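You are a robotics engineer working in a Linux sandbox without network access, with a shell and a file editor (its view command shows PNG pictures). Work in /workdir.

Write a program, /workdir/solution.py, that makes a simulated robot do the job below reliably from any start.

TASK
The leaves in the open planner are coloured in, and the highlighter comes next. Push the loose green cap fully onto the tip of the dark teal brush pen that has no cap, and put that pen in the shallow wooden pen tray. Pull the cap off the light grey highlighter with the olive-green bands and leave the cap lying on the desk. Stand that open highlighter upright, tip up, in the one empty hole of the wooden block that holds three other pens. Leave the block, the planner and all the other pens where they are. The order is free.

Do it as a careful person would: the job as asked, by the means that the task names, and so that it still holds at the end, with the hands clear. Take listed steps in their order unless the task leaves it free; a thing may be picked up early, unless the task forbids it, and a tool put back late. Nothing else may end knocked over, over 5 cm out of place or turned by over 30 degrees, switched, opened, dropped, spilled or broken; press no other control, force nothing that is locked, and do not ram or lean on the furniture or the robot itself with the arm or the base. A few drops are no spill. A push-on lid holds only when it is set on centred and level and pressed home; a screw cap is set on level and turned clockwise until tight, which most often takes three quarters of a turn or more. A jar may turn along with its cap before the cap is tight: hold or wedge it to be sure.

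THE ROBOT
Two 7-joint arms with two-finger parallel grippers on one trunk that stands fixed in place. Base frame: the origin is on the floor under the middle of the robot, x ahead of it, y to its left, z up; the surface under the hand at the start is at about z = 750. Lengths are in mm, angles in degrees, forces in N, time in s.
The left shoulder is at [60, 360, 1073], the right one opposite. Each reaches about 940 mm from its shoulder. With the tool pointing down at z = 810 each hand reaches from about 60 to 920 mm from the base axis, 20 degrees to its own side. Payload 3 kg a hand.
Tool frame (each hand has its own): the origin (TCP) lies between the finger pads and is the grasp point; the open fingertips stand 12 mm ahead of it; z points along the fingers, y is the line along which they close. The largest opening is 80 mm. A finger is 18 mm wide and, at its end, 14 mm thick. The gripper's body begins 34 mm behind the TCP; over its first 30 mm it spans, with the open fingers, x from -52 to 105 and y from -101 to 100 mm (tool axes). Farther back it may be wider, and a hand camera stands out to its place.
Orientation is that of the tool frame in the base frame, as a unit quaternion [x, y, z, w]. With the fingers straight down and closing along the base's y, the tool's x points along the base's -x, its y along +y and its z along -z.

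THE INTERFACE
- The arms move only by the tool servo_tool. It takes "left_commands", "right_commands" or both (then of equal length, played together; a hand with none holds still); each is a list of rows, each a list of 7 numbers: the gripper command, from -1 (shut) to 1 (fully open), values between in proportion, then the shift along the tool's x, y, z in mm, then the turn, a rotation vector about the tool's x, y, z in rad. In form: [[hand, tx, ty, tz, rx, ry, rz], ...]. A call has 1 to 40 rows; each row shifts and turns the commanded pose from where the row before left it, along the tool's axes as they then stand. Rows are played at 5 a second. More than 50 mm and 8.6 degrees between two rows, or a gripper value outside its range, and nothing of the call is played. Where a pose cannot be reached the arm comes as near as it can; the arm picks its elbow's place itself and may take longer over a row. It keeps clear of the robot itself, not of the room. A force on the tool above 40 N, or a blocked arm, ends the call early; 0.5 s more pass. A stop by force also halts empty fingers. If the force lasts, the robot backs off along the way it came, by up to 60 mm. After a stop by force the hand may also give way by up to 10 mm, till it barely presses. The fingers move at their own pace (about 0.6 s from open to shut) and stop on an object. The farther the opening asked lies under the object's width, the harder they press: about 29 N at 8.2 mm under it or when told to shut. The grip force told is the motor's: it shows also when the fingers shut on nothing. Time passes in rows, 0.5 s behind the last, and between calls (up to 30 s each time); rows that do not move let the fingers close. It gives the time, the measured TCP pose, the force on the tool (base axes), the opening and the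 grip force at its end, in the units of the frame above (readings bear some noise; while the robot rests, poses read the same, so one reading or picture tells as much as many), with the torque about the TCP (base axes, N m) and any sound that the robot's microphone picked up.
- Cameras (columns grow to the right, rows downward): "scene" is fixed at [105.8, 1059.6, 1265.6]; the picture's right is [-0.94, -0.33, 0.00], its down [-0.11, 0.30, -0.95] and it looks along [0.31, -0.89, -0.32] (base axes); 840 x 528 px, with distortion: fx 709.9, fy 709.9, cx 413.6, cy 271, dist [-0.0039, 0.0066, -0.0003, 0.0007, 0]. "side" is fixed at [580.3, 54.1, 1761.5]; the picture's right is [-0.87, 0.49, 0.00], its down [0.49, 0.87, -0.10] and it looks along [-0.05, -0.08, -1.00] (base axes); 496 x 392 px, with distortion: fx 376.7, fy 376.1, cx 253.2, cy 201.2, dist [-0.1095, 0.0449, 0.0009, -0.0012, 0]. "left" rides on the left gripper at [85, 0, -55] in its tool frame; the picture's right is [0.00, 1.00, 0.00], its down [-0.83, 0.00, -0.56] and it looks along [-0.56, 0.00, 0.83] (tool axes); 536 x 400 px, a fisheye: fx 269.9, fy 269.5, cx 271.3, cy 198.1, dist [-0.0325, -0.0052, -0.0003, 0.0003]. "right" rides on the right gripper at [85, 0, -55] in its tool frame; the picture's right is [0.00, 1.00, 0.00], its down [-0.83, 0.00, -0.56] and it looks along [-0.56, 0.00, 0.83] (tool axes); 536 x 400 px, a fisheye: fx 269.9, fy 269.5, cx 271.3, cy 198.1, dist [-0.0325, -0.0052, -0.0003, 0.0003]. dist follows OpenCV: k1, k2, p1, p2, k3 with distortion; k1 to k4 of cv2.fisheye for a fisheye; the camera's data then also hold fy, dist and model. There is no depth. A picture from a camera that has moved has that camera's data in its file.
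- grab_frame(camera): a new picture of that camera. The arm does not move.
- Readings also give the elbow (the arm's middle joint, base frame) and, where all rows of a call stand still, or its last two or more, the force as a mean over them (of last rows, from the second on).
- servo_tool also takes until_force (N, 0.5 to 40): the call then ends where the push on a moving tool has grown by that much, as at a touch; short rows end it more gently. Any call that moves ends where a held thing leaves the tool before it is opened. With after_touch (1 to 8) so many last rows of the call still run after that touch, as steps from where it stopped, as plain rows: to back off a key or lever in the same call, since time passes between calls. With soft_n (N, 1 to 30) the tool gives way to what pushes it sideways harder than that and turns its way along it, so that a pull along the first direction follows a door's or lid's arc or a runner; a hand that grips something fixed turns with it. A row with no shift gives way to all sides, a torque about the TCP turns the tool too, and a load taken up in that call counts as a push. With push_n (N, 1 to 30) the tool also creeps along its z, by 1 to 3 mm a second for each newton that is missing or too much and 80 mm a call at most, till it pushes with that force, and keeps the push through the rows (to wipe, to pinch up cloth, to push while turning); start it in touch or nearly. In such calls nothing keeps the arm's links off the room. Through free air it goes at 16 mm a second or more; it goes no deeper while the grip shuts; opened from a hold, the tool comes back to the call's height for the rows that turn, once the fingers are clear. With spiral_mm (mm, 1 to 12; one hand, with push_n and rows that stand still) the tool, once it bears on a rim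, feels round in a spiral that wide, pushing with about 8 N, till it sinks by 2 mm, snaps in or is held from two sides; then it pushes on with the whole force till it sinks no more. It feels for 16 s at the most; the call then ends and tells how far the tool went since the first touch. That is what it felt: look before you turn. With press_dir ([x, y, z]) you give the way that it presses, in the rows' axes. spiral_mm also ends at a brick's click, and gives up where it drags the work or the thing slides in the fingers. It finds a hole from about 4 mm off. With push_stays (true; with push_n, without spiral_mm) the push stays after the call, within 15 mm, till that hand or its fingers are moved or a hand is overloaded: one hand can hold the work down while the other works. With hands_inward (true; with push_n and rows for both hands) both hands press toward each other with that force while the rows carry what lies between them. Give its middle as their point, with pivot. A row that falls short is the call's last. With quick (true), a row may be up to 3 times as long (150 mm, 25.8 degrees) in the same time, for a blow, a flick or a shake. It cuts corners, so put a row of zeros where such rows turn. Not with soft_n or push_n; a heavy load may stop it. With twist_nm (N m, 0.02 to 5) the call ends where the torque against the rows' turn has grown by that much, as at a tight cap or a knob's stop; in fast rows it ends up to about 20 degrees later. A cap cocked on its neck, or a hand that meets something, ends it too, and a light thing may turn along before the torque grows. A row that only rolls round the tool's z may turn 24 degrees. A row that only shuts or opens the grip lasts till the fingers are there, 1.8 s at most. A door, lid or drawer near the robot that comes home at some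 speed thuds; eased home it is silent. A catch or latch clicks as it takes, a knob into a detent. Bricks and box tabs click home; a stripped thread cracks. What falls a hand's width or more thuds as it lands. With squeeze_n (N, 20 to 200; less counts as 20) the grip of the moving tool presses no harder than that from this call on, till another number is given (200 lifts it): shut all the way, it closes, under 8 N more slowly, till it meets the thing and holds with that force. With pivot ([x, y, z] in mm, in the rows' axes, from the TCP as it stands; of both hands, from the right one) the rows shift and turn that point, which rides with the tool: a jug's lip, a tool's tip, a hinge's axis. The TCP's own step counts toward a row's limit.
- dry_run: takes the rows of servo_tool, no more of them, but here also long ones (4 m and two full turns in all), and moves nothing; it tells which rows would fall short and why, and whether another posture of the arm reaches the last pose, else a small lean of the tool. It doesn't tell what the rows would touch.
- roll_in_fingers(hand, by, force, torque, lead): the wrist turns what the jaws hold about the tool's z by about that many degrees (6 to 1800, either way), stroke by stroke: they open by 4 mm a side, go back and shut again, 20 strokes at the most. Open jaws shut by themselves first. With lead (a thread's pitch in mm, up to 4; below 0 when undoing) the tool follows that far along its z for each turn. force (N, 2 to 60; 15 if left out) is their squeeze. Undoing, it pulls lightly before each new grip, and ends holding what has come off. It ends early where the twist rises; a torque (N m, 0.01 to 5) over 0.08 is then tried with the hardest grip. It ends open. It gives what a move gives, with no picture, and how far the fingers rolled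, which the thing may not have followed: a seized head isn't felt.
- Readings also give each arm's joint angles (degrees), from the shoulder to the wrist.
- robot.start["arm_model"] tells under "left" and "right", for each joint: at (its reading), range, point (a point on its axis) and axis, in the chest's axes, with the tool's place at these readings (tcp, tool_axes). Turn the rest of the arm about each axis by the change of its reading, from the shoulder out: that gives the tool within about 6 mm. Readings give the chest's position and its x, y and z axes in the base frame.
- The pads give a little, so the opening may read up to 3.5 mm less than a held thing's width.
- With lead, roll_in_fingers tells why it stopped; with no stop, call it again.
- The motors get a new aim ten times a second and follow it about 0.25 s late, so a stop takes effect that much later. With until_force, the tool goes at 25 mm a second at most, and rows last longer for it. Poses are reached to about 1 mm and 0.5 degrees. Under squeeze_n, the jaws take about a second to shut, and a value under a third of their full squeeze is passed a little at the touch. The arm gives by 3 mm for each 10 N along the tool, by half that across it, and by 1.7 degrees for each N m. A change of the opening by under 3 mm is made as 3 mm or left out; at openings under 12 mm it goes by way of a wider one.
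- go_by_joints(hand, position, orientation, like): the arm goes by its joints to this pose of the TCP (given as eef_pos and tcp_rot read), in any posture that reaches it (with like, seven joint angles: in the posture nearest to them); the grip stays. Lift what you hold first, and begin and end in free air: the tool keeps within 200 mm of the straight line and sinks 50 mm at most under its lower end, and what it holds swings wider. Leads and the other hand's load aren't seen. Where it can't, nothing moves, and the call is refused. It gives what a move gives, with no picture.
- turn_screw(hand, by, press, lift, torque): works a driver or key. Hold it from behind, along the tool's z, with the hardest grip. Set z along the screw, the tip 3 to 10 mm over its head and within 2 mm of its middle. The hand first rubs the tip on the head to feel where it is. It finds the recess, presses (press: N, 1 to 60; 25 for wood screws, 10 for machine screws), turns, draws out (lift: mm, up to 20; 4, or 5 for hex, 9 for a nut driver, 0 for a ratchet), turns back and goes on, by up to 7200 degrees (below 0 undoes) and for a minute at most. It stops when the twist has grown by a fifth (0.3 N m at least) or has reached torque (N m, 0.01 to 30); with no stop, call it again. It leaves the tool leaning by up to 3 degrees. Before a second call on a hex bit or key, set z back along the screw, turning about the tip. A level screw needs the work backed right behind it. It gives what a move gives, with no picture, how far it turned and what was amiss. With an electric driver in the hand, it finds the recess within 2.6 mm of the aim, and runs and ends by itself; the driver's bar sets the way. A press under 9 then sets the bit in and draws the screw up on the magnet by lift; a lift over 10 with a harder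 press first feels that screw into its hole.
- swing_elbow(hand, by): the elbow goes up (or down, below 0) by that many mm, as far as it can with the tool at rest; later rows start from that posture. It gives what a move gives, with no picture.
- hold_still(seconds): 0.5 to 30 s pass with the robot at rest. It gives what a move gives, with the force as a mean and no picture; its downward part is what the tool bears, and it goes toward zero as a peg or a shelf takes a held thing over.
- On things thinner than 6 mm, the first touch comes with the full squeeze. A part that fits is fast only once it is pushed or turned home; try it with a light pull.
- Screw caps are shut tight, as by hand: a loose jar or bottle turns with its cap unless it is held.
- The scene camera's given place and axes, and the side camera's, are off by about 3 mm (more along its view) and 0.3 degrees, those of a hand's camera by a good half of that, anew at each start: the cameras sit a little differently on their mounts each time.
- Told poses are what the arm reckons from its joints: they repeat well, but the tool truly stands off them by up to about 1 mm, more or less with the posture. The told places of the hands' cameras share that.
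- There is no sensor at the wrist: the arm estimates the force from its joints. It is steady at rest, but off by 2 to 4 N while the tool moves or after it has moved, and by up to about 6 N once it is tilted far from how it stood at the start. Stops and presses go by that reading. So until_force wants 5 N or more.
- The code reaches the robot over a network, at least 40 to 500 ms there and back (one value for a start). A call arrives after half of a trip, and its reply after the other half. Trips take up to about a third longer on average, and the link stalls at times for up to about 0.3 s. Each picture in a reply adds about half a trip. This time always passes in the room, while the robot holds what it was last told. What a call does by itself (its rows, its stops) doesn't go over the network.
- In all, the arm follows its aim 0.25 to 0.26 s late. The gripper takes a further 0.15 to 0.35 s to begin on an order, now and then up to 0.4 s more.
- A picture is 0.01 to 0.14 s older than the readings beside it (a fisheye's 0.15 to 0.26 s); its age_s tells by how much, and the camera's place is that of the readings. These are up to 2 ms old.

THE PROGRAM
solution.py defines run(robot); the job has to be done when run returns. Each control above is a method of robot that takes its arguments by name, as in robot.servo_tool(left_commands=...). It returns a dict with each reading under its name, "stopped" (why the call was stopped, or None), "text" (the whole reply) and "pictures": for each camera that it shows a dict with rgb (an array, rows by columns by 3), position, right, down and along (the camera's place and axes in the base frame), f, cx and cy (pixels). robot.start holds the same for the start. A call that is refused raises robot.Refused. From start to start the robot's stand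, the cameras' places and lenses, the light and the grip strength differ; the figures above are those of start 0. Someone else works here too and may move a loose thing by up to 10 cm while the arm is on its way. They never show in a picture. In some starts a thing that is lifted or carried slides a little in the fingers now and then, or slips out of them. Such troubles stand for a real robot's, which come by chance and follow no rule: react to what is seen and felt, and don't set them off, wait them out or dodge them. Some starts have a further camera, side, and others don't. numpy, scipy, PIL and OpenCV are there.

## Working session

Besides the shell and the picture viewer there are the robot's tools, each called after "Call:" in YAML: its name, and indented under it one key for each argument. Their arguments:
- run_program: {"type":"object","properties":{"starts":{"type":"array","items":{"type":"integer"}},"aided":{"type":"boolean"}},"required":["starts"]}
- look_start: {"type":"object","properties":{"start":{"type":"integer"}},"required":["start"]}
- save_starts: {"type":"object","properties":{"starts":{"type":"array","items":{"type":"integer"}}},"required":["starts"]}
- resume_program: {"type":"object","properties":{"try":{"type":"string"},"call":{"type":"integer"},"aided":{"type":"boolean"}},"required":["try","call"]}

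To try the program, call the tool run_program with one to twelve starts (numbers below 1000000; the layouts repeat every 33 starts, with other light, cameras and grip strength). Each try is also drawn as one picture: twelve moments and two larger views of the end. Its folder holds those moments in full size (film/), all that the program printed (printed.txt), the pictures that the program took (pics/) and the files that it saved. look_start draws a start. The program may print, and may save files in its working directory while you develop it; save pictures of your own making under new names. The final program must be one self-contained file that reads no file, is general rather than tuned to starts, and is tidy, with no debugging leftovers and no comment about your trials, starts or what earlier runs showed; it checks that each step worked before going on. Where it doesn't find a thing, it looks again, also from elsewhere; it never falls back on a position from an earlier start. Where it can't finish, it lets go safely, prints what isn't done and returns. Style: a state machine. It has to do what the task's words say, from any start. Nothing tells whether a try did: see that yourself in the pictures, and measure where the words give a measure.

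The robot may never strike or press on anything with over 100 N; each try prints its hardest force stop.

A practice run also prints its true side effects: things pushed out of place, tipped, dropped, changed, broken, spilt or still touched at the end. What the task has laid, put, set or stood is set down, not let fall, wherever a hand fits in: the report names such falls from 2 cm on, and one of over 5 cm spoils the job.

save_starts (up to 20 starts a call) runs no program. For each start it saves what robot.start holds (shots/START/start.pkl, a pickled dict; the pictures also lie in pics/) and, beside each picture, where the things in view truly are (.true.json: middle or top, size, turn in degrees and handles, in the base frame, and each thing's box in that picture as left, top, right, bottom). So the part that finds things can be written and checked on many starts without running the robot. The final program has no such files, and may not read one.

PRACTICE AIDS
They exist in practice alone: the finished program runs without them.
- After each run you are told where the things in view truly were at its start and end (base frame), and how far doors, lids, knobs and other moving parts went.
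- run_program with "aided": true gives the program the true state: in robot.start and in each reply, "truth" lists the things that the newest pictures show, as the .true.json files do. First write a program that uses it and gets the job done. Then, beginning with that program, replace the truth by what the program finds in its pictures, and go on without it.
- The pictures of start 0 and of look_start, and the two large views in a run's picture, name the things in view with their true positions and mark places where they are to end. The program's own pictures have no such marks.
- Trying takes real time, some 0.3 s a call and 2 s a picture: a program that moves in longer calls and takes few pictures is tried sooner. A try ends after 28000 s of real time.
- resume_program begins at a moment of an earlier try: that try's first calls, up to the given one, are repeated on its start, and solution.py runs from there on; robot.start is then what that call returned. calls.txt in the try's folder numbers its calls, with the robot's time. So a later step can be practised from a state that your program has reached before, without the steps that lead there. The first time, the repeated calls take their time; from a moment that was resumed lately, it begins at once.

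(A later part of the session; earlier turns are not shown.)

Call:
run_program:
  starts: [76,77,78,79,80,81,82,83,84,85,86,87]

```text
start 76: the program ran to its end; ended at 314 s after 125 calls; force stops 0; side effects: none; picture: runs/041_start76/film.png
truly, at the start (base frame, mm): sage brush pen middle [768.0, -154.0, 767.0], turned 13.0 degrees; pen tray top [450.0, -200.0, 755.0], turned -90.0 degrees; olive highlighter middle [418.0, 50.0, 756.0], turned -90.0 degrees; marker stand's hole top [520.0, 206.0, 754.0], turned 90.0 degrees; blush highlighter cap middle [521.0, 180.0, 872.0], turned -180.0 degrees; sepia fineliner cap middle [521.0, 154.0, 872.0], turned -180.0 degrees; black fineliner cap middle [521.0, 128.0, 872.0], turned -180.0 degrees; blush highlighter middle [520.0, 180.0, 816.0], turned -180.0 degrees; sepia fineliner middle [520.0, 154.0, 816.0], turned -180.0 degrees; black fineliner middle [520.0, 128.0, 816.0], turned -180.0 degrees; binder clip lever middle [701.0, 131.0, 765.0], turned to 32.9 degrees (shut 0.0, open 67.0); marker stand middle [520.0, 167.0, 779.0], turned 90.0 degrees; sand brush pen middle [561.0, 280.0, 755.0], turned 90.0 degrees; wire binder clip middle [698.0, 142.0, 752.0], turned 107.0 degrees; ochre brush pen middle [561.0, 330.0, 755.0], turned 90.0 degrees; brick brush pen middle [445.0, -217.0, 760.0], turned -90.0 degrees
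truly, at the end (base frame, mm): sage brush pen middle [455.0, -269.0, 761.0], turned 106.0 degrees; pen tray top [450.0, -200.0, 755.0], turned -90.0 degrees; olive highlighter middle [521.0, 208.0, 816.0], turned 1.0 degrees; marker stand's hole top [520.0, 207.0, 754.0], turned 90.0 degrees; olive highlighter cap middle [641.0, -254.0, 755.0], turned 89.0 degrees; rose brush pen middle [717.0, -267.0, 755.0], turned 154.0 degrees; black fineliner cap middle [521.0, 129.0, 872.0], turned 180.0 degrees; sepia fineliner cap middle [521.0, 155.0, 872.0], turned 180.0 degrees; rose pen cap middle [751.0, -199.0, 756.0], turned 154.0 degrees; brick pen cap middle [520.0, -217.0, 761.0], turned -90.0 degrees; blush highlighter cap middle [521.0, 181.0, 872.0], turned 180.0 degrees; mist pen cap middle [522.0, -196.0, 761.0], turned -90.0 degrees; cocoa pen cap middle [521.0, -176.0, 761.0], turned -90.0 degrees; binder clip lever middle [701.0, 131.0, 765.0], turned to 32.4 degrees (shut 0.0, open 67.0); sky pen cap middle [520.0, -155.0, 761.0], turned -90.0 degrees; left calendar page middle [727.0, 66.0, 762.0], its own corners [[609.0, 96.0, 764.0], [653.0, -34.0, 759.0], [847.0, 35.0, 759.0], [799.0, 164.0, 764.0]], 100% lying open
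truly, parts that move: binder clip lever turns from 0 (shut) to 67 (open) degrees: 32.9 at the start, 32.2 to 32.9 on the way, 32.4 at the end; binder clip lever turns from 0 (shut) to 67 (open) degrees: 32.9 at the start, 32.2 to 33.5 on the way, 33.2 at the end; planner cover turns from 0 (shut) to 180 (open) degrees: 177.9 at the start, 177.9 to 177.9 on the way, 177.9 at the end; binder clip lever turns from 0 (shut) to 68 (open) degrees: 31.4 at the start, 31.4 to 31.4 on the way, 31.4 at the end

start 77: the program ran to its end; ended at 298 s after 126 calls; force stops 0; side effects: none; picture: runs/041_start77/film.png
truly, at the start (base frame, mm): sage brush pen middle [768.0, -104.0, 767.0], turned 13.0 degrees; pen tray top [450.0, -150.0, 755.0], turned -90.0 degrees; olive highlighter middle [418.0, 100.0, 756.0], turned -90.0 degrees; marker stand's hole top [520.0, 256.0, 754.0], turned 90.0 degrees; blush highlighter cap middle [521.0, 230.0, 872.0], turned 180.0 degrees; sepia fineliner cap middle [521.0, 204.0, 872.0], turned 180.0 degrees; black fineliner cap middle [521.0, 178.0, 872.0], turned 180.0 degrees; blush highlighter middle [520.0, 230.0, 816.0], turned 180.0 degrees; sepia fineliner middle [520.0, 204.0, 816.0], turned 180.0 degrees; black fineliner middle [520.0, 178.0, 816.0], turned 180.0 degrees; marker stand middle [520.0, 217.0, 779.0], turned 90.0 degrees; sand brush pen middle [561.0, 330.0, 755.0], turned 90.0 degrees; sand pen cap middle [485.0, 330.0, 756.0], turned 90.0 degrees; binder clip lever middle [701.0, 181.0, 765.0], turned to 32.9 degrees (shut 0.0, open 67.0); ochre brush pen middle [561.0, 380.0, 755.0], turned 90.0 degrees; ochre pen cap middle [485.0, 380.0, 756.0], turned 90.0 degrees
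truly, at the end (base frame, mm): sage brush pen middle [458.0, -219.0, 760.0], turned 106.0 degrees; pen tray top [450.0, -150.0, 755.0], turned -90.0 degrees; olive highlighter middle [517.0, 255.0, 816.0], turned 0.0 degrees; marker stand's hole top [519.0, 256.0, 754.0], turned 91.0 degrees; olive highlighter cap middle [640.0, -246.0, 755.0], turned -160.0 degrees; rose brush pen middle [717.0, -217.0, 755.0], turned 154.0 degrees; black fineliner cap middle [521.0, 178.0, 872.0], turned -179.0 degrees; sepia fineliner cap middle [520.0, 204.0, 872.0], turned -179.0 degrees; eraser middle [580.0, -420.0, 756.0], turned -70.0 degrees; brick pen cap middle [520.0, -167.0, 761.0], turned -90.0 degrees; rose pen cap middle [751.0, -149.0, 756.0], turned 154.0 degrees; left calendar page middle [727.0, 116.0, 762.0], its own corners [[609.0, 146.0, 764.0], [653.0, 16.0, 759.0], [847.0, 84.0, 759.0], [799.0, 214.0, 764.0]], 100% lying open; blush highlighter cap middle [520.0, 230.0, 872.0], turned -179.0 degrees; planner cover middle [726.0, 118.0, 757.0], turned to 177.9 degrees (shut 0.0, open 180.0); mist pen cap middle [522.0, -147.0, 761.0], turned -90.0 degrees; binder clip lever middle [702.0, 180.0, 765.0], turned to 33.2 degrees (shut 0.0, open 67.0)
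truly, parts that move: binder clip lever turns from 0 (shut) to 67 (open) degrees: 32.9 at the start, 32.3 to 33.2 on the way, 33.2 at the end; binder clip lever turns from 0 (shut) to 67 (open) degrees: 32.9 at the start, 32.1 to 34.2 on the way, 33.9 at the end; planner cover turns from 0 (shut) to 180 (open) degrees: 177.9 at the start, 177.9 to 177.9 on the way, 177.9 at the end; binder clip lever turns from 0 (shut) to 68 (open) degrees: 31.4 at the start, 31.4 to 31.4 on the way, 31.4 at the end; label printer's power key slides from 0 (shut) to 2 (open) mm: -0 at the start, -0 to -0 on the way, -0 at the end

start 78: the program ran to its end; ended at 339 s after 127 calls; force stops 0; side effects: none; picture: runs/041_start78/film.png
truly, at the start (base frame, mm): sage brush pen middle [818.0, -104.0, 767.0], turned 13.0 degrees; pen tray top [500.0, -150.0, 755.0], turned -90.0 degrees; olive highlighter middle [468.0, 100.0, 756.0], turned -90.0 degrees; marker stand's hole top [570.0, 256.0, 754.0], turned 90.0 degrees; blush highlighter cap middle [571.0, 230.0, 872.0], turned 180.0 degrees; sepia fineliner cap middle [571.0, 204.0, 872.0], turned 180.0 degrees; black fineliner cap middle [571.0, 178.0, 872.0], turned 180.0 degrees; blush highlighter middle [570.0, 230.0, 816.0], turned 180.0 degrees; sepia fineliner middle [570.0, 204.0, 816.0], turned 180.0 degrees; black fineliner middle [570.0, 178.0, 816.0], turned 180.0 degrees; marker stand middle [570.0, 217.0, 779.0], turned 90.0 degrees; sand brush pen middle [611.0, 330.0, 755.0], turned 90.0 degrees; brick brush pen middle [494.0, -167.0, 760.0], turned -90.0 degrees; brick pen cap middle [570.0, -167.0, 761.0], turned -90.0 degrees; mist brush pen middle [496.0, -147.0, 760.0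], turned -90.0 degrees; mist pen cap middle [572.0, -147.0, 761.0], turned -90.0 degrees
truly, at the end (base frame, mm): sage brush pen middle [506.0, -222.0, 761.0], turned 106.0 degrees; pen tray top [500.0, -150.0, 755.0], turned -90.0 degrees; olive highlighter middle [569.0, 256.0, 816.0], turned 0.0 degrees; marker stand's hole top [570.0, 256.0, 754.0], turned 90.0 degrees; olive highlighter cap middle [647.0, -246.0, 755.0], turned -160.0 degrees; black fineliner cap middle [571.0, 178.0, 872.0], turned 180.0 degrees; sepia fineliner cap middle [571.0, 204.0, 872.0], turned 180.0 degrees; blush highlighter cap middle [571.0, 230.0, 872.0], turned 180.0 degrees; rose brush pen middle [767.0, -217.0, 755.0], turned 154.0 degrees; brick pen cap middle [570.0, -167.0, 761.0], turned -90.0 degrees; eraser middle [630.0, -420.0, 756.0], turned -70.0 degrees; mist pen cap middle [572.0, -147.0, 761.0], turned -90.0 degrees; black fineliner middle [570.0, 178.0, 816.0], turned 180.0 degrees; cocoa pen cap middle [571.0, -126.0, 761.0], turned -90.0 degrees; sepia fineliner middle [570.0, 204.0, 816.0], turned 180.0 degrees; left calendar page middle [777.0, 116.0, 762.0], its own corners [[659.0, 146.0, 764.0], [703.0, 16.0, 759.0], [897.0, 84.0, 759.0], [849.0, 214.0, 764.0]], 100% lying open
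truly, parts that move: binder clip lever turns from 0 (shut) to 67 (open) degrees: 32.9 at the start, 32.3 to 32.9 on the way, 32.3 at the end; planner cover turns from 0 (shut) to 180 (open) degrees: 177.9 at the start, 177.9 to 177.9 on the way, 177.9 at the end; binder clip lever turns from 0 (shut) to 67 (open) degrees: 32.9 at the start, 32.3 to 34.4 on the way, 33.5 at the end; binder clip lever turns from 0 (shut) to 68 (open) degrees: 31.4 at the start, 31.4 to 31.4 on the way, 31.4 at the end; binder clip lever turns from 0 (shut) to 68 (open) degrees: 31.4 at the start, 31.4 to 31.4 on the way, 31.4 at the end; label printer's power key slides from 0 (shut) to 2 (open) mm: -0 at the start, -0 to -0 on the way, -0 at the end

start 79: the program ran to its end; ended at 290 s after 125 calls; force stops 0; side effects: none; picture: runs/041_start79/film.png
truly, at the start (base frame, mm): sage brush pen middle [768.0, -154.0, 767.0], turned 13.0 degrees; pen tray top [450.0, -200.0, 755.0], turned -90.0 degrees; olive highlighter middle [418.0, 50.0, 756.0], turned -90.0 degrees; marker stand's hole top [520.0, 206.0, 754.0], turned 90.0 degrees; blush highlighter cap middle [521.0, 180.0, 872.0], turned 180.0 degrees; sepia fineliner cap middle [521.0, 154.0, 872.0], turned 180.0 degrees; black fineliner cap middle [521.0, 128.0, 872.0], turned 180.0 degrees; blush highlighter middle [520.0, 180.0, 816.0], turned 180.0 degrees; sepia fineliner middle [520.0, 154.0, 816.0], turned 180.0 degrees; black fineliner middle [520.0, 128.0, 816.0], turned 180.0 degrees; marker stand middle [520.0, 167.0, 779.0], turned 90.0 degrees; brick pen cap middle [520.0, -217.0, 761.0], turned -90.0 degrees; mist pen cap middle [522.0, -197.0, 761.0], turned -90.0 degrees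; cocoa pen cap middle [521.0, -176.0, 761.0], turned -90.0 degrees; sand pen cap middle [485.0, 280.0, 756.0], turned 90.0 degrees; sand brush pen middle [561.0, 280.0, 755.0], turned 90.0 degrees
truly, at the end (base frame, mm): sage brush pen middle [455.0, -269.0, 761.0], turned 107.0 degrees; pen tray top [450.0, -200.0, 755.0], turned -90.0 degrees; olive highlighter middle [520.0, 207.0, 816.0], turned -1.0 degrees; marker stand's hole top [520.0, 206.0, 754.0], turned 90.0 degrees; olive highlighter cap middle [649.0, -251.0, 755.0], turned 86.0 degrees; rose brush pen middle [717.0, -267.0, 755.0], turned 154.0 degrees; black fineliner cap middle [521.0, 128.0, 872.0], turned 180.0 degrees; sepia fineliner cap middle [521.0, 154.0, 872.0], turned 180.0 degrees; rose pen cap middle [751.0, -199.0, 756.0], turned 154.0 degrees; brick pen cap middle [520.0, -217.0, 761.0], turned -90.0 degrees; blush highlighter cap middle [521.0, 180.0, 872.0], turned 180.0 degrees; mist pen cap middle [522.0, -197.0, 761.0], turned -90.0 degrees; cocoa pen cap middle [521.0, -176.0, 761.0], turned -90.0 degrees; binder clip lever middle [701.0, 130.0, 765.0], turned to 32.4 degrees (shut 0.0, open 67.0); sky pen cap middle [520.0, -156.0, 761.0], turned -90.0 degrees; left calendar page middle [727.0, 66.0, 762.0], its own corners [[609.0, 96.0, 764.0], [653.0, -34.0, 759.0], [847.0, 34.0, 759.0], [799.0, 164.0, 764.0]], 100% lying open
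truly, parts that move: binder clip lever turns from 0 (shut) to 67 (open) degrees: 32.9 at the start, 32.2 to 33.9 on the way, 32.4 at the end; binder clip lever turns from 0 (shut) to 68 (open) degrees: 31.4 at the start, 31.4 to 31.4 on the way, 31.4 at the end; planner cover turns from 0 (shut) to 180 (open) degrees: 177.9 at the start, 177.9 to 177.9 on the way, 177.9 at the end; binder clip lever turns from 0 (shut) to 67 (open) degrees: 32.2 at the start, 32 to 33.8 on the way, 32.4 at the end

start 80: the program ran to its end; ended at 459 s after 184 calls; force stops 0; side effects: none; picture: runs/041_start80/film.png
truly, at the start (base frame, mm): sage brush pen middle [768.0, -104.0, 767.0], turned 13.0 degrees; pen tray top [450.0, -150.0, 755.0], turned -90.0 degrees; olive highlighter middle [418.0, 100.0, 756.0], turned -90.0 degrees; marker stand's hole top [520.0, 256.0, 754.0], turned 90.0 degrees; blush highlighter cap middle [521.0, 230.0, 872.0], turned 180.0 degrees; sepia fineliner cap middle [521.0, 204.0, 872.0], turned 180.0 degrees; black fineliner cap middle [521.0, 178.0, 872.0], turned 180.0 degrees; blush highlighter middle [520.0, 230.0, 816.0], turned 180.0 degrees; sepia fineliner middle [520.0, 204.0, 816.0], turned 180.0 degrees; black fineliner middle [520.0, 178.0, 816.0], turned 180.0 degrees; rose brush pen middle [717.0, -217.0, 755.0], turned 154.0 degrees; brick pen cap middle [520.0, -167.0, 761.0], turned -90.0 degrees; marker stand middle [520.0, 217.0, 779.0], turned 90.0 degrees; mist pen cap middle [522.0, -147.0, 761.0], turned -90.0 degrees; cocoa pen cap middle [521.0, -126.0, 761.0], turned -90.0 degrees; sand brush pen middle [561.0, 330.0, 755.0], turned 90.0 degrees
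truly, at the end (base frame, mm): sage brush pen middle [455.0, -217.0, 761.0], turned 106.0 degrees; pen tray top [450.0, -150.0, 755.0], turned -90.0 degrees; olive highlighter middle [520.0, 257.0, 816.0], turned -1.0 degrees; marker stand's hole top [520.0, 256.0, 754.0], turned 90.0 degrees; olive highlighter cap middle [643.0, -243.0, 755.0], turned -161.0 degrees; rose brush pen middle [717.0, -217.0, 755.0], turned 154.0 degrees; black fineliner cap middle [521.0, 178.0, 872.0], turned 180.0 degrees; sepia fineliner cap middle [521.0, 204.0, 872.0], turned 180.0 degrees; eraser middle [580.0, -420.0, 756.0], turned -70.0 degrees; brick pen cap middle [520.0, -167.0, 761.0], turned -90.0 degrees; rose pen cap middle [751.0, -149.0, 756.0], turned 154.0 degrees; left calendar page middle [727.0, 116.0, 762.0], its own corners [[609.0, 146.0, 764.0], [653.0, 16.0, 759.0], [847.0, 84.0, 759.0], [799.0, 214.0, 764.0]], 100% lying open; blush highlighter cap middle [521.0, 230.0, 872.0], turned 180.0 degrees; planner cover middle [726.0, 118.0, 757.0], turned to 177.9 degrees (shut 0.0, open 180.0); mist pen cap middle [522.0, -147.0, 761.0], turned -90.0 degrees; binder clip lever middle [702.0, 181.0, 765.0], turned to 32.5 degrees (shut 0.0, open 67.0)
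truly, parts that move: binder clip lever turns from 0 (shut) to 67 (open) degrees: 32.9 at the start, 32.4 to 33.8 on the way, 32.4 at the end; planner cover turns from 0 (shut) to 180 (open) degrees: 177.9 at the start, 177.9 to 177.9 on the way, 177.9 at the end; binder clip lever turns from 0 (shut) to 68 (open) degrees: 31.4 at the start, 31.4 to 31.4 on the way, 31.4 at the end; binder clip lever turns from 0 (shut) to 67 (open) degrees: 32.9 at the start, 32.4 to 32.9 on the way, 32.5 at the end; label printer's power key slides from 0 (shut) to 2 (open) mm: -0 at the start, -0 to -0 on the way, -0 at the end; print key slides from 0 (shut) to 2 (open) mm: -0 at the start, -0 to -0 on the way, -0 at the end; cassette flap turns from 0 (shut) to 110 (open) degrees: -0 at the start, -0 to -0 on the way, -0 at the end
Trouble while trying to set the green cap on the brush pen: the left hand has lost its load
Trouble while trying to set the green cap on the brush pen: the left hand has lost its load

start 81: the program ran to its end; ended at 353 s after 145 calls; force stops 0; side effects: none; picture: runs/041_start81/film.png
truly, at the start (base frame, mm): sage brush pen middle [768.0, -154.0, 767.0], turned 13.0 degrees; pen tray top [450.0, -200.0, 755.0], turned -90.0 degrees; olive highlighter middle [418.0, 50.0, 756.0], turned -90.0 degrees; marker stand's hole top [520.0, 206.0, 754.0], turned 90.0 degrees; blush highlighter cap middle [521.0, 180.0, 872.0], turned -180.0 degrees; sepia fineliner cap middle [521.0, 154.0, 872.0], turned -180.0 degrees; black fineliner cap middle [521.0, 128.0, 872.0], turned -180.0 degrees; blush highlighter middle [520.0, 180.0, 816.0], turned -180.0 degrees; sepia fineliner middle [520.0, 154.0, 816.0], turned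 -180.0 degrees; black fineliner middle [520.0, 128.0, 816.0], turned -180.0 degrees; marker stand middle [520.0, 167.0, 779.0], turned 90.0 degrees; sand brush pen middle [561.0, 280.0, 755.0], turned 90.0 degrees; brick pen cap middle [520.0, -217.0, 761.0], turned -90.0 degrees; mist pen cap middle [522.0, -197.0, 761.0], turned -90.0 degrees; ochre brush pen middle [561.0, 330.0, 755.0], turned 90.0 degrees; cocoa pen cap middle [521.0, -176.0, 761.0], turned -90.0 degrees
truly, at the end (base frame, mm): sage brush pen middle [455.0, -269.0, 760.0], turned 106.0 degrees; pen tray top [450.0, -200.0, 755.0], turned -90.0 degrees; olive highlighter middle [521.0, 208.0, 816.0], turned -1.0 degrees; marker stand's hole top [520.0, 207.0, 754.0], turned 90.0 degrees; olive highlighter cap middle [640.0, -248.0, 755.0], turned -91.0 degrees; rose brush pen middle [728.0, -268.0, 755.0], turned 154.0 degrees; black fineliner cap middle [521.0, 129.0, 872.0], turned 180.0 degrees; sepia fineliner cap middle [521.0, 155.0, 872.0], turned 180.0 degrees; brick pen cap middle [520.0, -217.0, 761.0], turned -90.0 degrees; blush highlighter cap middle [521.0, 181.0, 872.0], turned 180.0 degrees; rose pen cap middle [761.0, -200.0, 756.0], turned 154.0 degrees; mist pen cap middle [522.0, -197.0, 761.0], turned -90.0 degrees; cocoa pen cap middle [521.0, -176.0, 761.0], turned -90.0 degrees; binder clip lever middle [701.0, 130.0, 765.0], turned to 32.2 degrees (shut 0.0, open 67.0); sky pen cap middle [520.0, -156.0, 761.0], turned -90.0 degrees; left calendar page middle [727.0, 66.0, 762.0], its own corners [[609.0, 96.0, 764.0], [653.0, -34.0, 759.0], [847.0, 35.0, 759.0], [799.0, 164.0, 764.0]], 100% lying open
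truly, parts that move: binder clip lever turns from 0 (shut) to 67 (open) degrees: 32.9 at the start, 32.3 to 33.6 on the way, 32.8 at the end; binder clip lever turns from 0 (shut) to 68 (open) degrees: 31.4 at the start, 31.4 to 31.4 on the way, 31.4 at the end; planner cover turns from 0 (shut) to 180 (open) degrees: 177.9 at the start, 177.9 to 177.9 on the way, 177.9 at the end; binder clip lever turns from 0 (shut) to 67 (open) degrees: 32.3 at the start, 32.2 to 34.2 on the way, 32.2 at the end; binder clip lever turns from 0 (shut) to 68 (open) degrees: 31.4 at the start, 31.4 to 31.4 on the way, 31.4 at the end
Trouble while trying to lay the highlighter's cap on the desk: the right hand has lost its load

start 82: the program ran to its end; ended at 314 s after 126 calls; force stops 0; side effects: none; picture: runs/041_start82/film.png
truly, at the start (base frame, mm): sage brush pen middle [768.0, -104.0, 767.0], turned 13.0 degrees; pen tray top [450.0, -150.0, 755.0], turned -90.0 degrees; olive highlighter middle [418.0, 100.0, 756.0], turned -90.0 degrees; marker stand's hole top [520.0, 256.0, 754.0], turned 90.0 degrees; black fineliner cap middle [521.0, 178.0, 872.0], turned 180.0 degrees; sepia fineliner cap middle [521.0, 204.0, 872.0], turned 180.0 degrees; blush highlighter cap middle [521.0, 230.0, 872.0], turned 180.0 degrees; black fineliner middle [520.0, 178.0, 816.0], turned 180.0 degrees; sepia fineliner middle [520.0, 204.0, 816.0], turned 180.0 degrees; blush highlighter middle [520.0, 230.0, 816.0], turned 180.0 degrees; marker stand middle [520.0, 217.0, 779.0], turned 90.0 degrees; rose brush pen middle [717.0, -217.0, 755.0], turned 154.0 degrees; brick pen cap middle [520.0, -167.0, 761.0], turned -90.0 degrees; mist pen cap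 middle [522.0, -147.0, 761.0], turned -90.0 degrees; sand pen cap middle [485.0, 330.0, 756.0], turned 90.0 degrees; cocoa pen cap middle [521.0, -126.0, 761.0], turned -90.0 degrees
truly, at the end (base frame, mm): sage brush pen middle [456.0, -220.0, 761.0], turned 106.0 degrees; pen tray top [450.0, -150.0, 755.0], turned -90.0 degrees; olive highlighter middle [520.0, 256.0, 816.0], turned 0.0 degrees; marker stand's hole top [520.0, 256.0, 754.0], turned 90.0 degrees; olive highlighter cap middle [643.0, -248.0, 755.0], turned -160.0 degrees; rose brush pen middle [717.0, -217.0, 755.0], turned 154.0 degrees; black fineliner cap middle [521.0, 178.0, 872.0], turned 180.0 degrees; sepia fineliner cap middle [521.0, 204.0, 872.0], turned 180.0 degrees; eraser middle [580.0, -420.0, 756.0], turned -70.0 degrees; brick pen cap middle [520.0, -167.0, 761.0], turned -90.0 degrees; rose pen cap middle [751.0, -149.0, 756.0], turned 154.0 degrees; left calendar page middle [727.0, 116.0, 762.0], its own corners [[609.0, 146.0, 764.0], [653.0, 16.0, 759.0], [847.0, 84.0, 759.0], [799.0, 214.0, 764.0]], 100% lying open; blush highlighter cap middle [521.0, 230.0, 872.0], turned 180.0 degrees; mist pen cap middle [522.0, -147.0, 761.0], turned -90.0 degrees; planner cover middle [726.0, 118.0, 757.0], turned to 177.9 degrees (shut 0.0, open 180.0); binder clip lever middle [702.0, 180.0, 765.0], turned to 33.0 degrees (shut 0.0, open 67.0)
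truly, parts that move: binder clip lever turns from 0 (shut) to 67 (open) degrees: 32.9 at the start, 32.6 to 33.7 on the way, 32.6 at the end; planner cover turns from 0 (shut) to 180 (open) degrees: 177.9 at the start, 177.9 to 177.9 on the way, 177.9 at the end; binder clip lever turns from 0 (shut) to 68 (open) degrees: 31.4 at the start, 31.4 to 31.4 on the way, 31.4 at the end; binder clip lever turns from 0 (shut) to 67 (open) degrees: 32.9 at the start, 32.1 to 33 on the way, 33 at the end; binder clip lever turns from 0 (shut) to 67 (open) degrees: 32.6 at the start, 32.6 to 32.6 on the way, 32.6 at the end; label printer's power key slides from 0 (shut) to 2 (open) mm: -0 at the start, -0 to -0 on the way, -0 at the end

start 83: the program ran to its end; ended at 286 s after 125 calls; force stops 0; side effects: none; picture: runs/041_start83/film.png
truly, at the start (base frame, mm): sage brush pen middle [768.0, -154.0, 767.0], turned 13.0 degrees; pen tray top [450.0, -200.0, 755.0], turned -90.0 degrees; olive highlighter middle [418.0, 50.0, 756.0], turned -90.0 degrees; marker stand's hole top [520.0, 206.0, 754.0], turned 90.0 degrees; sepia fineliner cap middle [521.0, 154.0, 872.0], turned -180.0 degrees; blush highlighter cap middle [521.0, 180.0, 872.0], turned -180.0 degrees; black fineliner cap middle [521.0, 128.0, 872.0], turned -180.0 degrees; sepia fineliner middle [520.0, 154.0, 816.0], turned -180.0 degrees; blush highlighter middle [520.0, 180.0, 816.0], turned -180.0 degrees; black fineliner middle [520.0, 128.0, 816.0], turned -180.0 degrees; marker stand middle [520.0, 167.0, 779.0], turned 90.0 degrees; cocoa pen cap middle [521.0, -176.0, 761.0], turned -90.0 degrees; mist pen cap middle [522.0, -197.0, 761.0], turned -90.0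 degrees; sky pen cap middle [520.0, -156.0, 761.0], turned -90.0 degrees; brick pen cap middle [520.0, -217.0, 761.0], turned -90.0 degrees; plum pen cap middle [522.0, -135.0, 761.0], turned -90.0 degrees
truly, at the end (base frame, mm): sage brush pen middle [455.0, -269.0, 761.0], turned 106.0 degrees; pen tray top [450.0, -200.0, 755.0], turned -90.0 degrees; olive highlighter middle [520.0, 206.0, 816.0], turned 0.0 degrees; marker stand's hole top [520.0, 206.0, 754.0], turned 90.0 degrees; olive highlighter cap middle [647.0, -253.0, 755.0], turned 89.0 degrees; rose brush pen middle [717.0, -267.0, 755.0], turned 154.0 degrees; black fineliner cap middle [521.0, 128.0, 872.0], turned 180.0 degrees; sepia fineliner cap middle [521.0, 154.0, 872.0], turned 180.0 degrees; rose pen cap middle [751.0, -199.0, 756.0], turned 154.0 degrees; brick pen cap middle [520.0, -217.0, 761.0], turned -90.0 degrees; blush highlighter cap middle [521.0, 180.0, 872.0], turned 180.0 degrees; mist pen cap middle [522.0, -196.0, 761.0], turned -90.0 degrees; cocoa pen cap middle [521.0, -176.0, 761.0], turned -90.0 degrees; binder clip lever middle [701.0, 130.0, 765.0], turned to 32.3 degrees (shut 0.0, open 67.0); sky pen cap middle [520.0, -155.0, 761.0], turned -90.0 degrees; left calendar page middle [727.0, 66.0, 762.0], its own corners [[609.0, 96.0, 764.0], [653.0, -34.0, 759.0], [847.0, 35.0, 759.0], [799.0, 164.0, 764.0]], 100% lying open
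truly, parts that move: binder clip lever turns from 0 (shut) to 67 (open) degrees: 32.9 at the start, 32.3 to 32.9 on the way, 32.3 at the end; binder clip lever turns from 0 (shut) to 68 (open) degrees: 31.4 at the start, 31.4 to 31.4 on the way, 31.4 at the end; planner cover turns from 0 (shut) to 180 (open) degrees: 177.9 at the start, 177.9 to 177.9 on the way, 177.9 at the end; binder clip lever turns from 0 (shut) to 67 (open) degrees: 32.4 at the start, 32.3 to 33.5 on the way, 32.3 at the end; binder clip lever turns from 0 (shut) to 68 (open) degrees: 31.4 at the start, 31.4 to 31.4 on the way, 31.4 at the end

start 84: the program ran to its end; ended at 293 s after 126 calls; force stops 0; side effects: none; picture: runs/041_start84/film.png
truly, at the start (base frame, mm): sage brush pen middle [768.0, -104.0, 767.0], turned 13.0 degrees; pen tray top [450.0, -150.0, 755.0], turned -90.0 degrees; olive highlighter middle [418.0, 100.0, 756.0], turned -90.0 degrees; marker stand's hole top [520.0, 256.0, 754.0], turned 90.0 degrees; blush highlighter cap middle [521.0, 230.0, 872.0], turned 180.0 degrees; sepia fineliner cap middle [521.0, 204.0, 872.0], turned 180.0 degrees; black fineliner cap middle [521.0, 178.0, 872.0], turned 180.0 degrees; blush highlighter middle [520.0, 230.0, 816.0], turned 180.0 degrees; sepia fineliner middle [520.0, 204.0, 816.0], turned 180.0 degrees; black fineliner middle [520.0, 178.0, 816.0], turned 180.0 degrees; sand brush pen middle [561.0, 330.0, 755.0], turned 90.0 degrees; marker stand middle [520.0, 217.0, 779.0], turned 90.0 degrees; ochre brush pen middle [561.0, 380.0, 755.0], turned 90.0 degrees; binder clip lever middle [701.0, 181.0, 765.0], turned to 32.9 degrees (shut 0.0, open 67.0); sand pen cap middle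 [485.0, 330.0, 756.0], turned 90.0 degrees; wire binder clip middle [698.0, 192.0, 752.0], turned 107.0 degrees
truly, at the end (base frame, mm): sage brush pen middle [455.0, -219.0, 761.0], turned 106.0 degrees; pen tray top [450.0, -150.0, 755.0], turned -90.0 degrees; olive highlighter middle [520.0, 257.0, 816.0], turned -1.0 degrees; marker stand's hole top [520.0, 256.0, 754.0], turned 90.0 degrees; olive highlighter cap middle [636.0, -253.0, 755.0], turned -145.0 degrees; rose brush pen middle [717.0, -217.0, 755.0], turned 154.0 degrees; black fineliner cap middle [521.0, 178.0, 872.0], turned 180.0 degrees; sepia fineliner cap middle [521.0, 204.0, 872.0], turned 180.0 degrees; eraser middle [580.0, -420.0, 756.0], turned -70.0 degrees; brick pen cap middle [520.0, -167.0, 761.0], turned -90.0 degrees; rose pen cap middle [751.0, -149.0, 756.0], turned 154.0 degrees; left calendar page middle [727.0, 116.0, 762.0], its own corners [[609.0, 146.0, 764.0], [653.0, 15.0, 759.0], [847.0, 84.0, 759.0], [799.0, 213.0, 764.0]], 100% lying open; blush highlighter cap middle [521.0, 230.0, 872.0], turned 180.0 degrees; mist pen cap middle [522.0, -147.0, 761.0], turned -90.0 degrees; planner cover middle [726.0, 118.0, 757.0], turned to 177.9 degrees (shut 0.0, open 180.0); binder clip lever middle [702.0, 180.0, 765.0], turned to 33.0 degrees (shut 0.0, open 67.0)
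truly, parts that move: binder clip lever turns from 0 (shut) to 67 (open) degrees: 32.9 at the start, 32.4 to 33 on the way, 33 at the end; binder clip lever turns from 0 (shut) to 67 (open) degrees: 32.9 at the start, 32.1 to 33.2 on the way, 32.4 at the end; planner cover turns from 0 (shut) to 180 (open) degrees: 177.9 at the start, 177.9 to 177.9 on the way, 177.9 at the end; binder clip lever turns from 0 (shut) to 68 (open) degrees: 31.4 at the start, 31.4 to 31.4 on the way, 31.4 at the end; label printer's power key slides from 0 (shut) to 2 (open) mm: -0 at the start, -0 to -0 on the way, -0 at the end

start 85: the program ran to its end; ended at 282 s after 125 calls; force stops 0; side effects: none; picture: runs/041_start85/film.png
truly, at the start (base frame, mm): sage brush pen middle [768.0, -154.0, 767.0], turned 13.0 degrees; pen tray top [450.0, -200.0, 755.0], turned -90.0 degrees; olive highlighter middle [418.0, 50.0, 756.0], turned -90.0 degrees; marker stand's hole top [520.0, 206.0, 754.0], turned 90.0 degrees; blush highlighter cap middle [521.0, 180.0, 872.0], turned -180.0 degrees; sepia fineliner cap middle [521.0, 154.0, 872.0], turned -180.0 degrees; black fineliner cap middle [521.0, 128.0, 872.0], turned -180.0 degrees; blush highlighter middle [520.0, 180.0, 816.0], turned -180.0 degrees; sepia fineliner middle [520.0, 154.0, 816.0], turned -180.0 degrees; black fineliner middle [520.0, 128.0, 816.0], turned -180.0 degrees; marker stand middle [520.0, 167.0, 779.0], turned 90.0 degrees; binder clip lever middle [701.0, 131.0, 765.0], turned to 32.9 degrees (shut 0.0, open 67.0); sand brush pen middle [561.0, 280.0, 755.0], turned 90.0 degrees; wire binder clip middle [698.0, 142.0, 752.0], turned 107.0 degrees; ochre brush pen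 middle [561.0, 330.0, 755.0], turned 90.0 degrees; left calendar page middle [727.0, 66.0, 762.0], its own corners [[609.0, 96.0, 764.0], [653.0, -34.0, 759.0], [847.0, 35.0, 759.0], [799.0, 164.0, 764.0]], 100% lying open
truly, at the end (base frame, mm): sage brush pen middle [454.0, -265.0, 761.0], turned 106.0 degrees; pen tray top [450.0, -200.0, 755.0], turned -90.0 degrees; olive highlighter middle [521.0, 207.0, 816.0], turned 1.0 degrees; marker stand's hole top [520.0, 206.0, 754.0], turned 90.0 degrees; olive highlighter cap middle [640.0, -252.0, 755.0], turned 90.0 degrees; rose brush pen middle [717.0, -267.0, 755.0], turned 154.0 degrees; black fineliner cap middle [521.0, 128.0, 872.0], turned 180.0 degrees; sepia fineliner cap middle [521.0, 154.0, 872.0], turned 180.0 degrees; rose pen cap middle [751.0, -199.0, 756.0], turned 154.0 degrees; brick pen cap middle [520.0, -217.0, 761.0], turned -90.0 degrees; blush highlighter cap middle [521.0, 180.0, 872.0], turned 180.0 degrees; mist pen cap middle [522.0, -196.0, 761.0], turned -90.0 degrees; cocoa pen cap middle [521.0, -176.0, 761.0], turned -90.0 degrees; binder clip lever middle [701.0, 131.0, 765.0], turned to 32.4 degrees (shut 0.0, open 67.0); sky pen cap middle [520.0, -155.0, 761.0], turned -90.0 degrees; left calendar page middle [727.0, 66.0, 762.0], its own corners [[609.0, 96.0, 764.0], [653.0, -34.0, 759.0], [847.0, 35.0, 759.0], [799.0, 164.0, 764.0]], 100% lying open
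truly, parts that move: binder clip lever turns from 0 (shut) to 67 (open) degrees: 32.9 at the start, 32.4 to 32.9 on the way, 32.4 at the end; binder clip lever turns from 0 (shut) to 67 (open) degrees: 32.9 at the start, 32.3 to 33 on the way, 32.4 at the end; binder clip lever turns from 0 (shut) to 68 (open) degrees: 31.4 at the start, 31.4 to 31.4 on the way, 31.4 at the end; planner cover turns from 0 (shut) to 180 (open) degrees: 177.9 at the start, 177.9 to 177.9 on the way, 177.9 at the end; binder clip lever turns from 0 (shut) to 68 (open) degrees: 31.4 at the start, 31.4 to 31.4 on the way, 31.4 at the end

start 86: the program ran to its end; ended at 295 s after 126 calls; force stops 0; side effects: none; picture: runs/041_start86/film.png
truly, at the start (base frame, mm): sage brush pen middle [768.0, -104.0, 767.0], turned 13.0 degrees; pen tray top [450.0, -150.0, 755.0], turned -90.0 degrees; olive highlighter middle [418.0, 100.0, 756.0], turned -90.0 degrees; marker stand's hole top [520.0, 256.0, 754.0], turned 90.0 degrees; blush highlighter cap middle [521.0, 230.0, 872.0], turned 180.0 degrees; sepia fineliner cap middle [521.0, 204.0, 872.0], turned 180.0 degrees; black fineliner cap middle [521.0, 178.0, 872.0], turned 180.0 degrees; blush highlighter middle [520.0, 230.0, 816.0], turned 180.0 degrees; sepia fineliner middle [520.0, 204.0, 816.0], turned 180.0 degrees; black fineliner middle [520.0, 178.0, 816.0], turned 180.0 degrees; marker stand middle [520.0, 217.0, 779.0], turned 90.0 degrees; sand pen cap middle [485.0, 330.0, 756.0], turned 90.0 degrees; rose brush pen middle [717.0, -217.0, 755.0], turned 154.0 degrees; brick pen cap middle [520.0, -167.0, 761.0], turned -90.0 degrees; mist pen cap middle [522.0, -147.0, 761.0],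 turned -90.0 degrees; cocoa pen cap middle [521.0, -126.0, 761.0], turned -90.0 degrees
truly, at the end (base frame, mm): sage brush pen middle [455.0, -219.0, 761.0], turned 106.0 degrees; pen tray top [450.0, -150.0, 755.0], turned -90.0 degrees; olive highlighter middle [520.0, 257.0, 816.0], turned -1.0 degrees; marker stand's hole top [520.0, 256.0, 754.0], turned 90.0 degrees; olive highlighter cap middle [641.0, -247.0, 755.0], turned -162.0 degrees; rose brush pen middle [717.0, -217.0, 755.0], turned 154.0 degrees; black fineliner cap middle [521.0, 178.0, 872.0], turned 180.0 degrees; sepia fineliner cap middle [521.0, 204.0, 872.0], turned 180.0 degrees; eraser middle [580.0, -420.0, 756.0], turned -70.0 degrees; brick pen cap middle [520.0, -167.0, 761.0], turned -90.0 degrees; rose pen cap middle [751.0, -149.0, 756.0], turned 154.0 degrees; left calendar page middle [727.0, 116.0, 762.0], its own corners [[609.0, 146.0, 764.0], [653.0, 15.0, 759.0], [847.0, 84.0, 759.0], [799.0, 214.0, 764.0]], 100% lying open; blush highlighter cap middle [521.0, 230.0, 872.0], turned 180.0 degrees; mist pen cap middle [522.0, -147.0, 761.0], turned -90.0 degrees; planner cover middle [726.0, 118.0, 757.0], turned to 177.9 degrees (shut 0.0, open 180.0); binder clip lever middle [701.0, 180.0, 765.0], turned to 32.2 degrees (shut 0.0, open 67.0)
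truly, parts that move: binder clip lever turns from 0 (shut) to 67 (open) degrees: 32.9 at the start, 32.8 to 34.4 on the way, 34.1 at the end; planner cover turns from 0 (shut) to 180 (open) degrees: 177.9 at the start, 177.9 to 177.9 on the way, 177.9 at the end; binder clip lever turns from 0 (shut) to 68 (open) degrees: 31.4 at the start, 31.4 to 31.4 on the way, 31.4 at the end; binder clip lever turns from 0 (shut) to 67 (open) degrees: 32.9 at the start, 32.2 to 32.9 on the way, 32.2 at the end; label printer's power key slides from 0 (shut) to 2 (open) mm: -0 at the start, -0 to -0 on the way, -0 at the end

start 87: the program ran to its end; ended at 280 s after 125 calls; force stops 0; side effects: none; picture: runs/041_start87/film.png
truly, at the start (base frame, mm): sage brush pen middle [768.0, -154.0, 767.0], turned 13.0 degrees; pen tray top [450.0, -200.0, 755.0], turned -90.0 degrees; olive highlighter middle [418.0, 50.0, 756.0], turned -90.0 degrees; marker stand's hole top [520.0, 206.0, 754.0], turned 90.0 degrees; blush highlighter cap middle [521.0, 180.0, 872.0], turned -180.0 degrees; sepia fineliner cap middle [521.0, 154.0, 872.0], turned -180.0 degrees; black fineliner cap middle [521.0, 128.0, 872.0], turned -180.0 degrees; blush highlighter middle [520.0, 180.0, 816.0], turned -180.0 degrees; sepia fineliner middle [520.0, 154.0, 816.0], turned -180.0 degrees; black fineliner middle [520.0, 128.0, 816.0], turned -180.0 degrees; brick brush pen middle [445.0, -217.0, 760.0], turned -90.0 degrees; brick pen cap middle [520.0, -217.0, 761.0], turned -90.0 degrees; mist brush pen middle [447.0, -197.0, 760.0], turned -90.0 degrees; mist pen cap middle [522.0, -197.0, 761.0], turned -90.0 degrees; cocoa brush pen middle [446.0, -176.0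, 760.0], turned -90.0 degrees; pen tray middle [450.0, -200.0, 758.0], turned -90.0 degrees
truly, at the end (base frame, mm): sage brush pen middle [455.0, -268.0, 760.0], turned 106.0 degrees; pen tray top [450.0, -200.0, 755.0], turned -90.0 degrees; olive highlighter middle [520.0, 207.0, 816.0], turned 0.0 degrees; marker stand's hole top [520.0, 206.0, 754.0], turned 90.0 degrees; olive highlighter cap middle [638.0, -244.0, 755.0], turned 90.0 degrees; rose brush pen middle [717.0, -267.0, 755.0], turned 154.0 degrees; black fineliner cap middle [521.0, 128.0, 872.0], turned 180.0 degrees; sepia fineliner cap middle [521.0, 154.0, 872.0], turned 180.0 degrees; rose pen cap middle [751.0, -199.0, 756.0], turned 154.0 degrees; brick pen cap middle [520.0, -217.0, 761.0], turned -90.0 degrees; blush highlighter cap middle [521.0, 180.0, 872.0], turned 180.0 degrees; mist pen cap middle [522.0, -197.0, 761.0], turned -90.0 degrees; cocoa pen cap middle [521.0, -176.0, 761.0], turned -90.0 degrees; binder clip lever middle [701.0, 130.0, 765.0], turned to 32.3 degrees (shut 0.0, open 67.0); sky pen cap middle [520.0, -156.0, 761.0], turned -90.0 degrees; left calendar page middle [727.0, 66.0, 762.0], its own corners [[609.0, 96.0, 764.0], [653.0, -34.0, 759.0], [847.0, 35.0, 759.0], [799.0, 164.0, 764.0]], 100% lying open
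truly, parts that move: binder clip lever turns from 0 (shut) to 67 (open) degrees: 32.9 at the start, 32.2 to 33.9 on the way, 32.2 at the end; binder clip lever turns from 0 (shut) to 68 (open) degrees: 31.4 at the start, 31.4 to 31.4 on the way, 31.4 at the end; planner cover turns from 0 (shut) to 180 (open) degrees: 177.9 at the start, 177.9 to 177.9 on the way, 177.9 at the end; binder clip lever turns from 0 (shut) to 67 (open) degrees: 32.5 at the start, 32.3 to 32.5 on the way, 32.3 at the end; binder clip lever turns from 0 (shut) to 68 (open) degrees: 31.4 at the start, 31.4 to 31.4 on the way, 31.4 at the end
```

```bash
cd /workdir && cp solution.py final_041.py && python3 dev/endcheck.py 041; for k in 80 81; do echo == $k; cat runs/041_start$k/printed.txt; done; ls runs/041_start81 runs/041_start81/film
```

```text
76 0.86 [ 454.99 -269.29  759.17] 085_right.json
77 0.72 [ 458.5  -215.83  763.16] 087_right.json
78 0.90 [ 505.49 -224.88  759.99] 087_right.json
79 0.87 [ 452.07 -269.54  759.63] 085_right.json
80 0.89 [ 456.   -219.12  760.36] 154_right.json
81 0.34 [ 502.44 -213.64  761.3 ] 000_right.json
82 0.15 [ 460.13 -275.65  760.94] 075_right.json
83 0.36 [ 440.93 -209.77  762.89] 075_right.json
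84 0.34 [ 510.24 -202.65  760.25] 131_right.json
85 0.90 [ 455.75 -266.74  761.48] 085_right.json
86 0.90 [ 453.3  -221.2   761.94] 085_right.json
87 0.30 [ 515.47 -214.41  760.65] 107_right.json
== 80
Trouble while trying to set the green cap on the brush pen: the left hand has lost its load
Trouble while trying to set the green cap on the brush pen: the left hand has lost its load
== 81
Trouble while trying to lay the highlighter's cap on the desk: the right hand has lost its load
runs/041_start81:
calls.txt
film
film.png
pics
printed.txt
solution.py

runs/041_start81/film:
00_0s.png
01_38s.png
02_59s.png
03_70s.png
04_101s.png
05_123s.png
06_152s.png
07_192s.png
08_228s.png
09_258s.png
10_305s.png
11_353s.png
```

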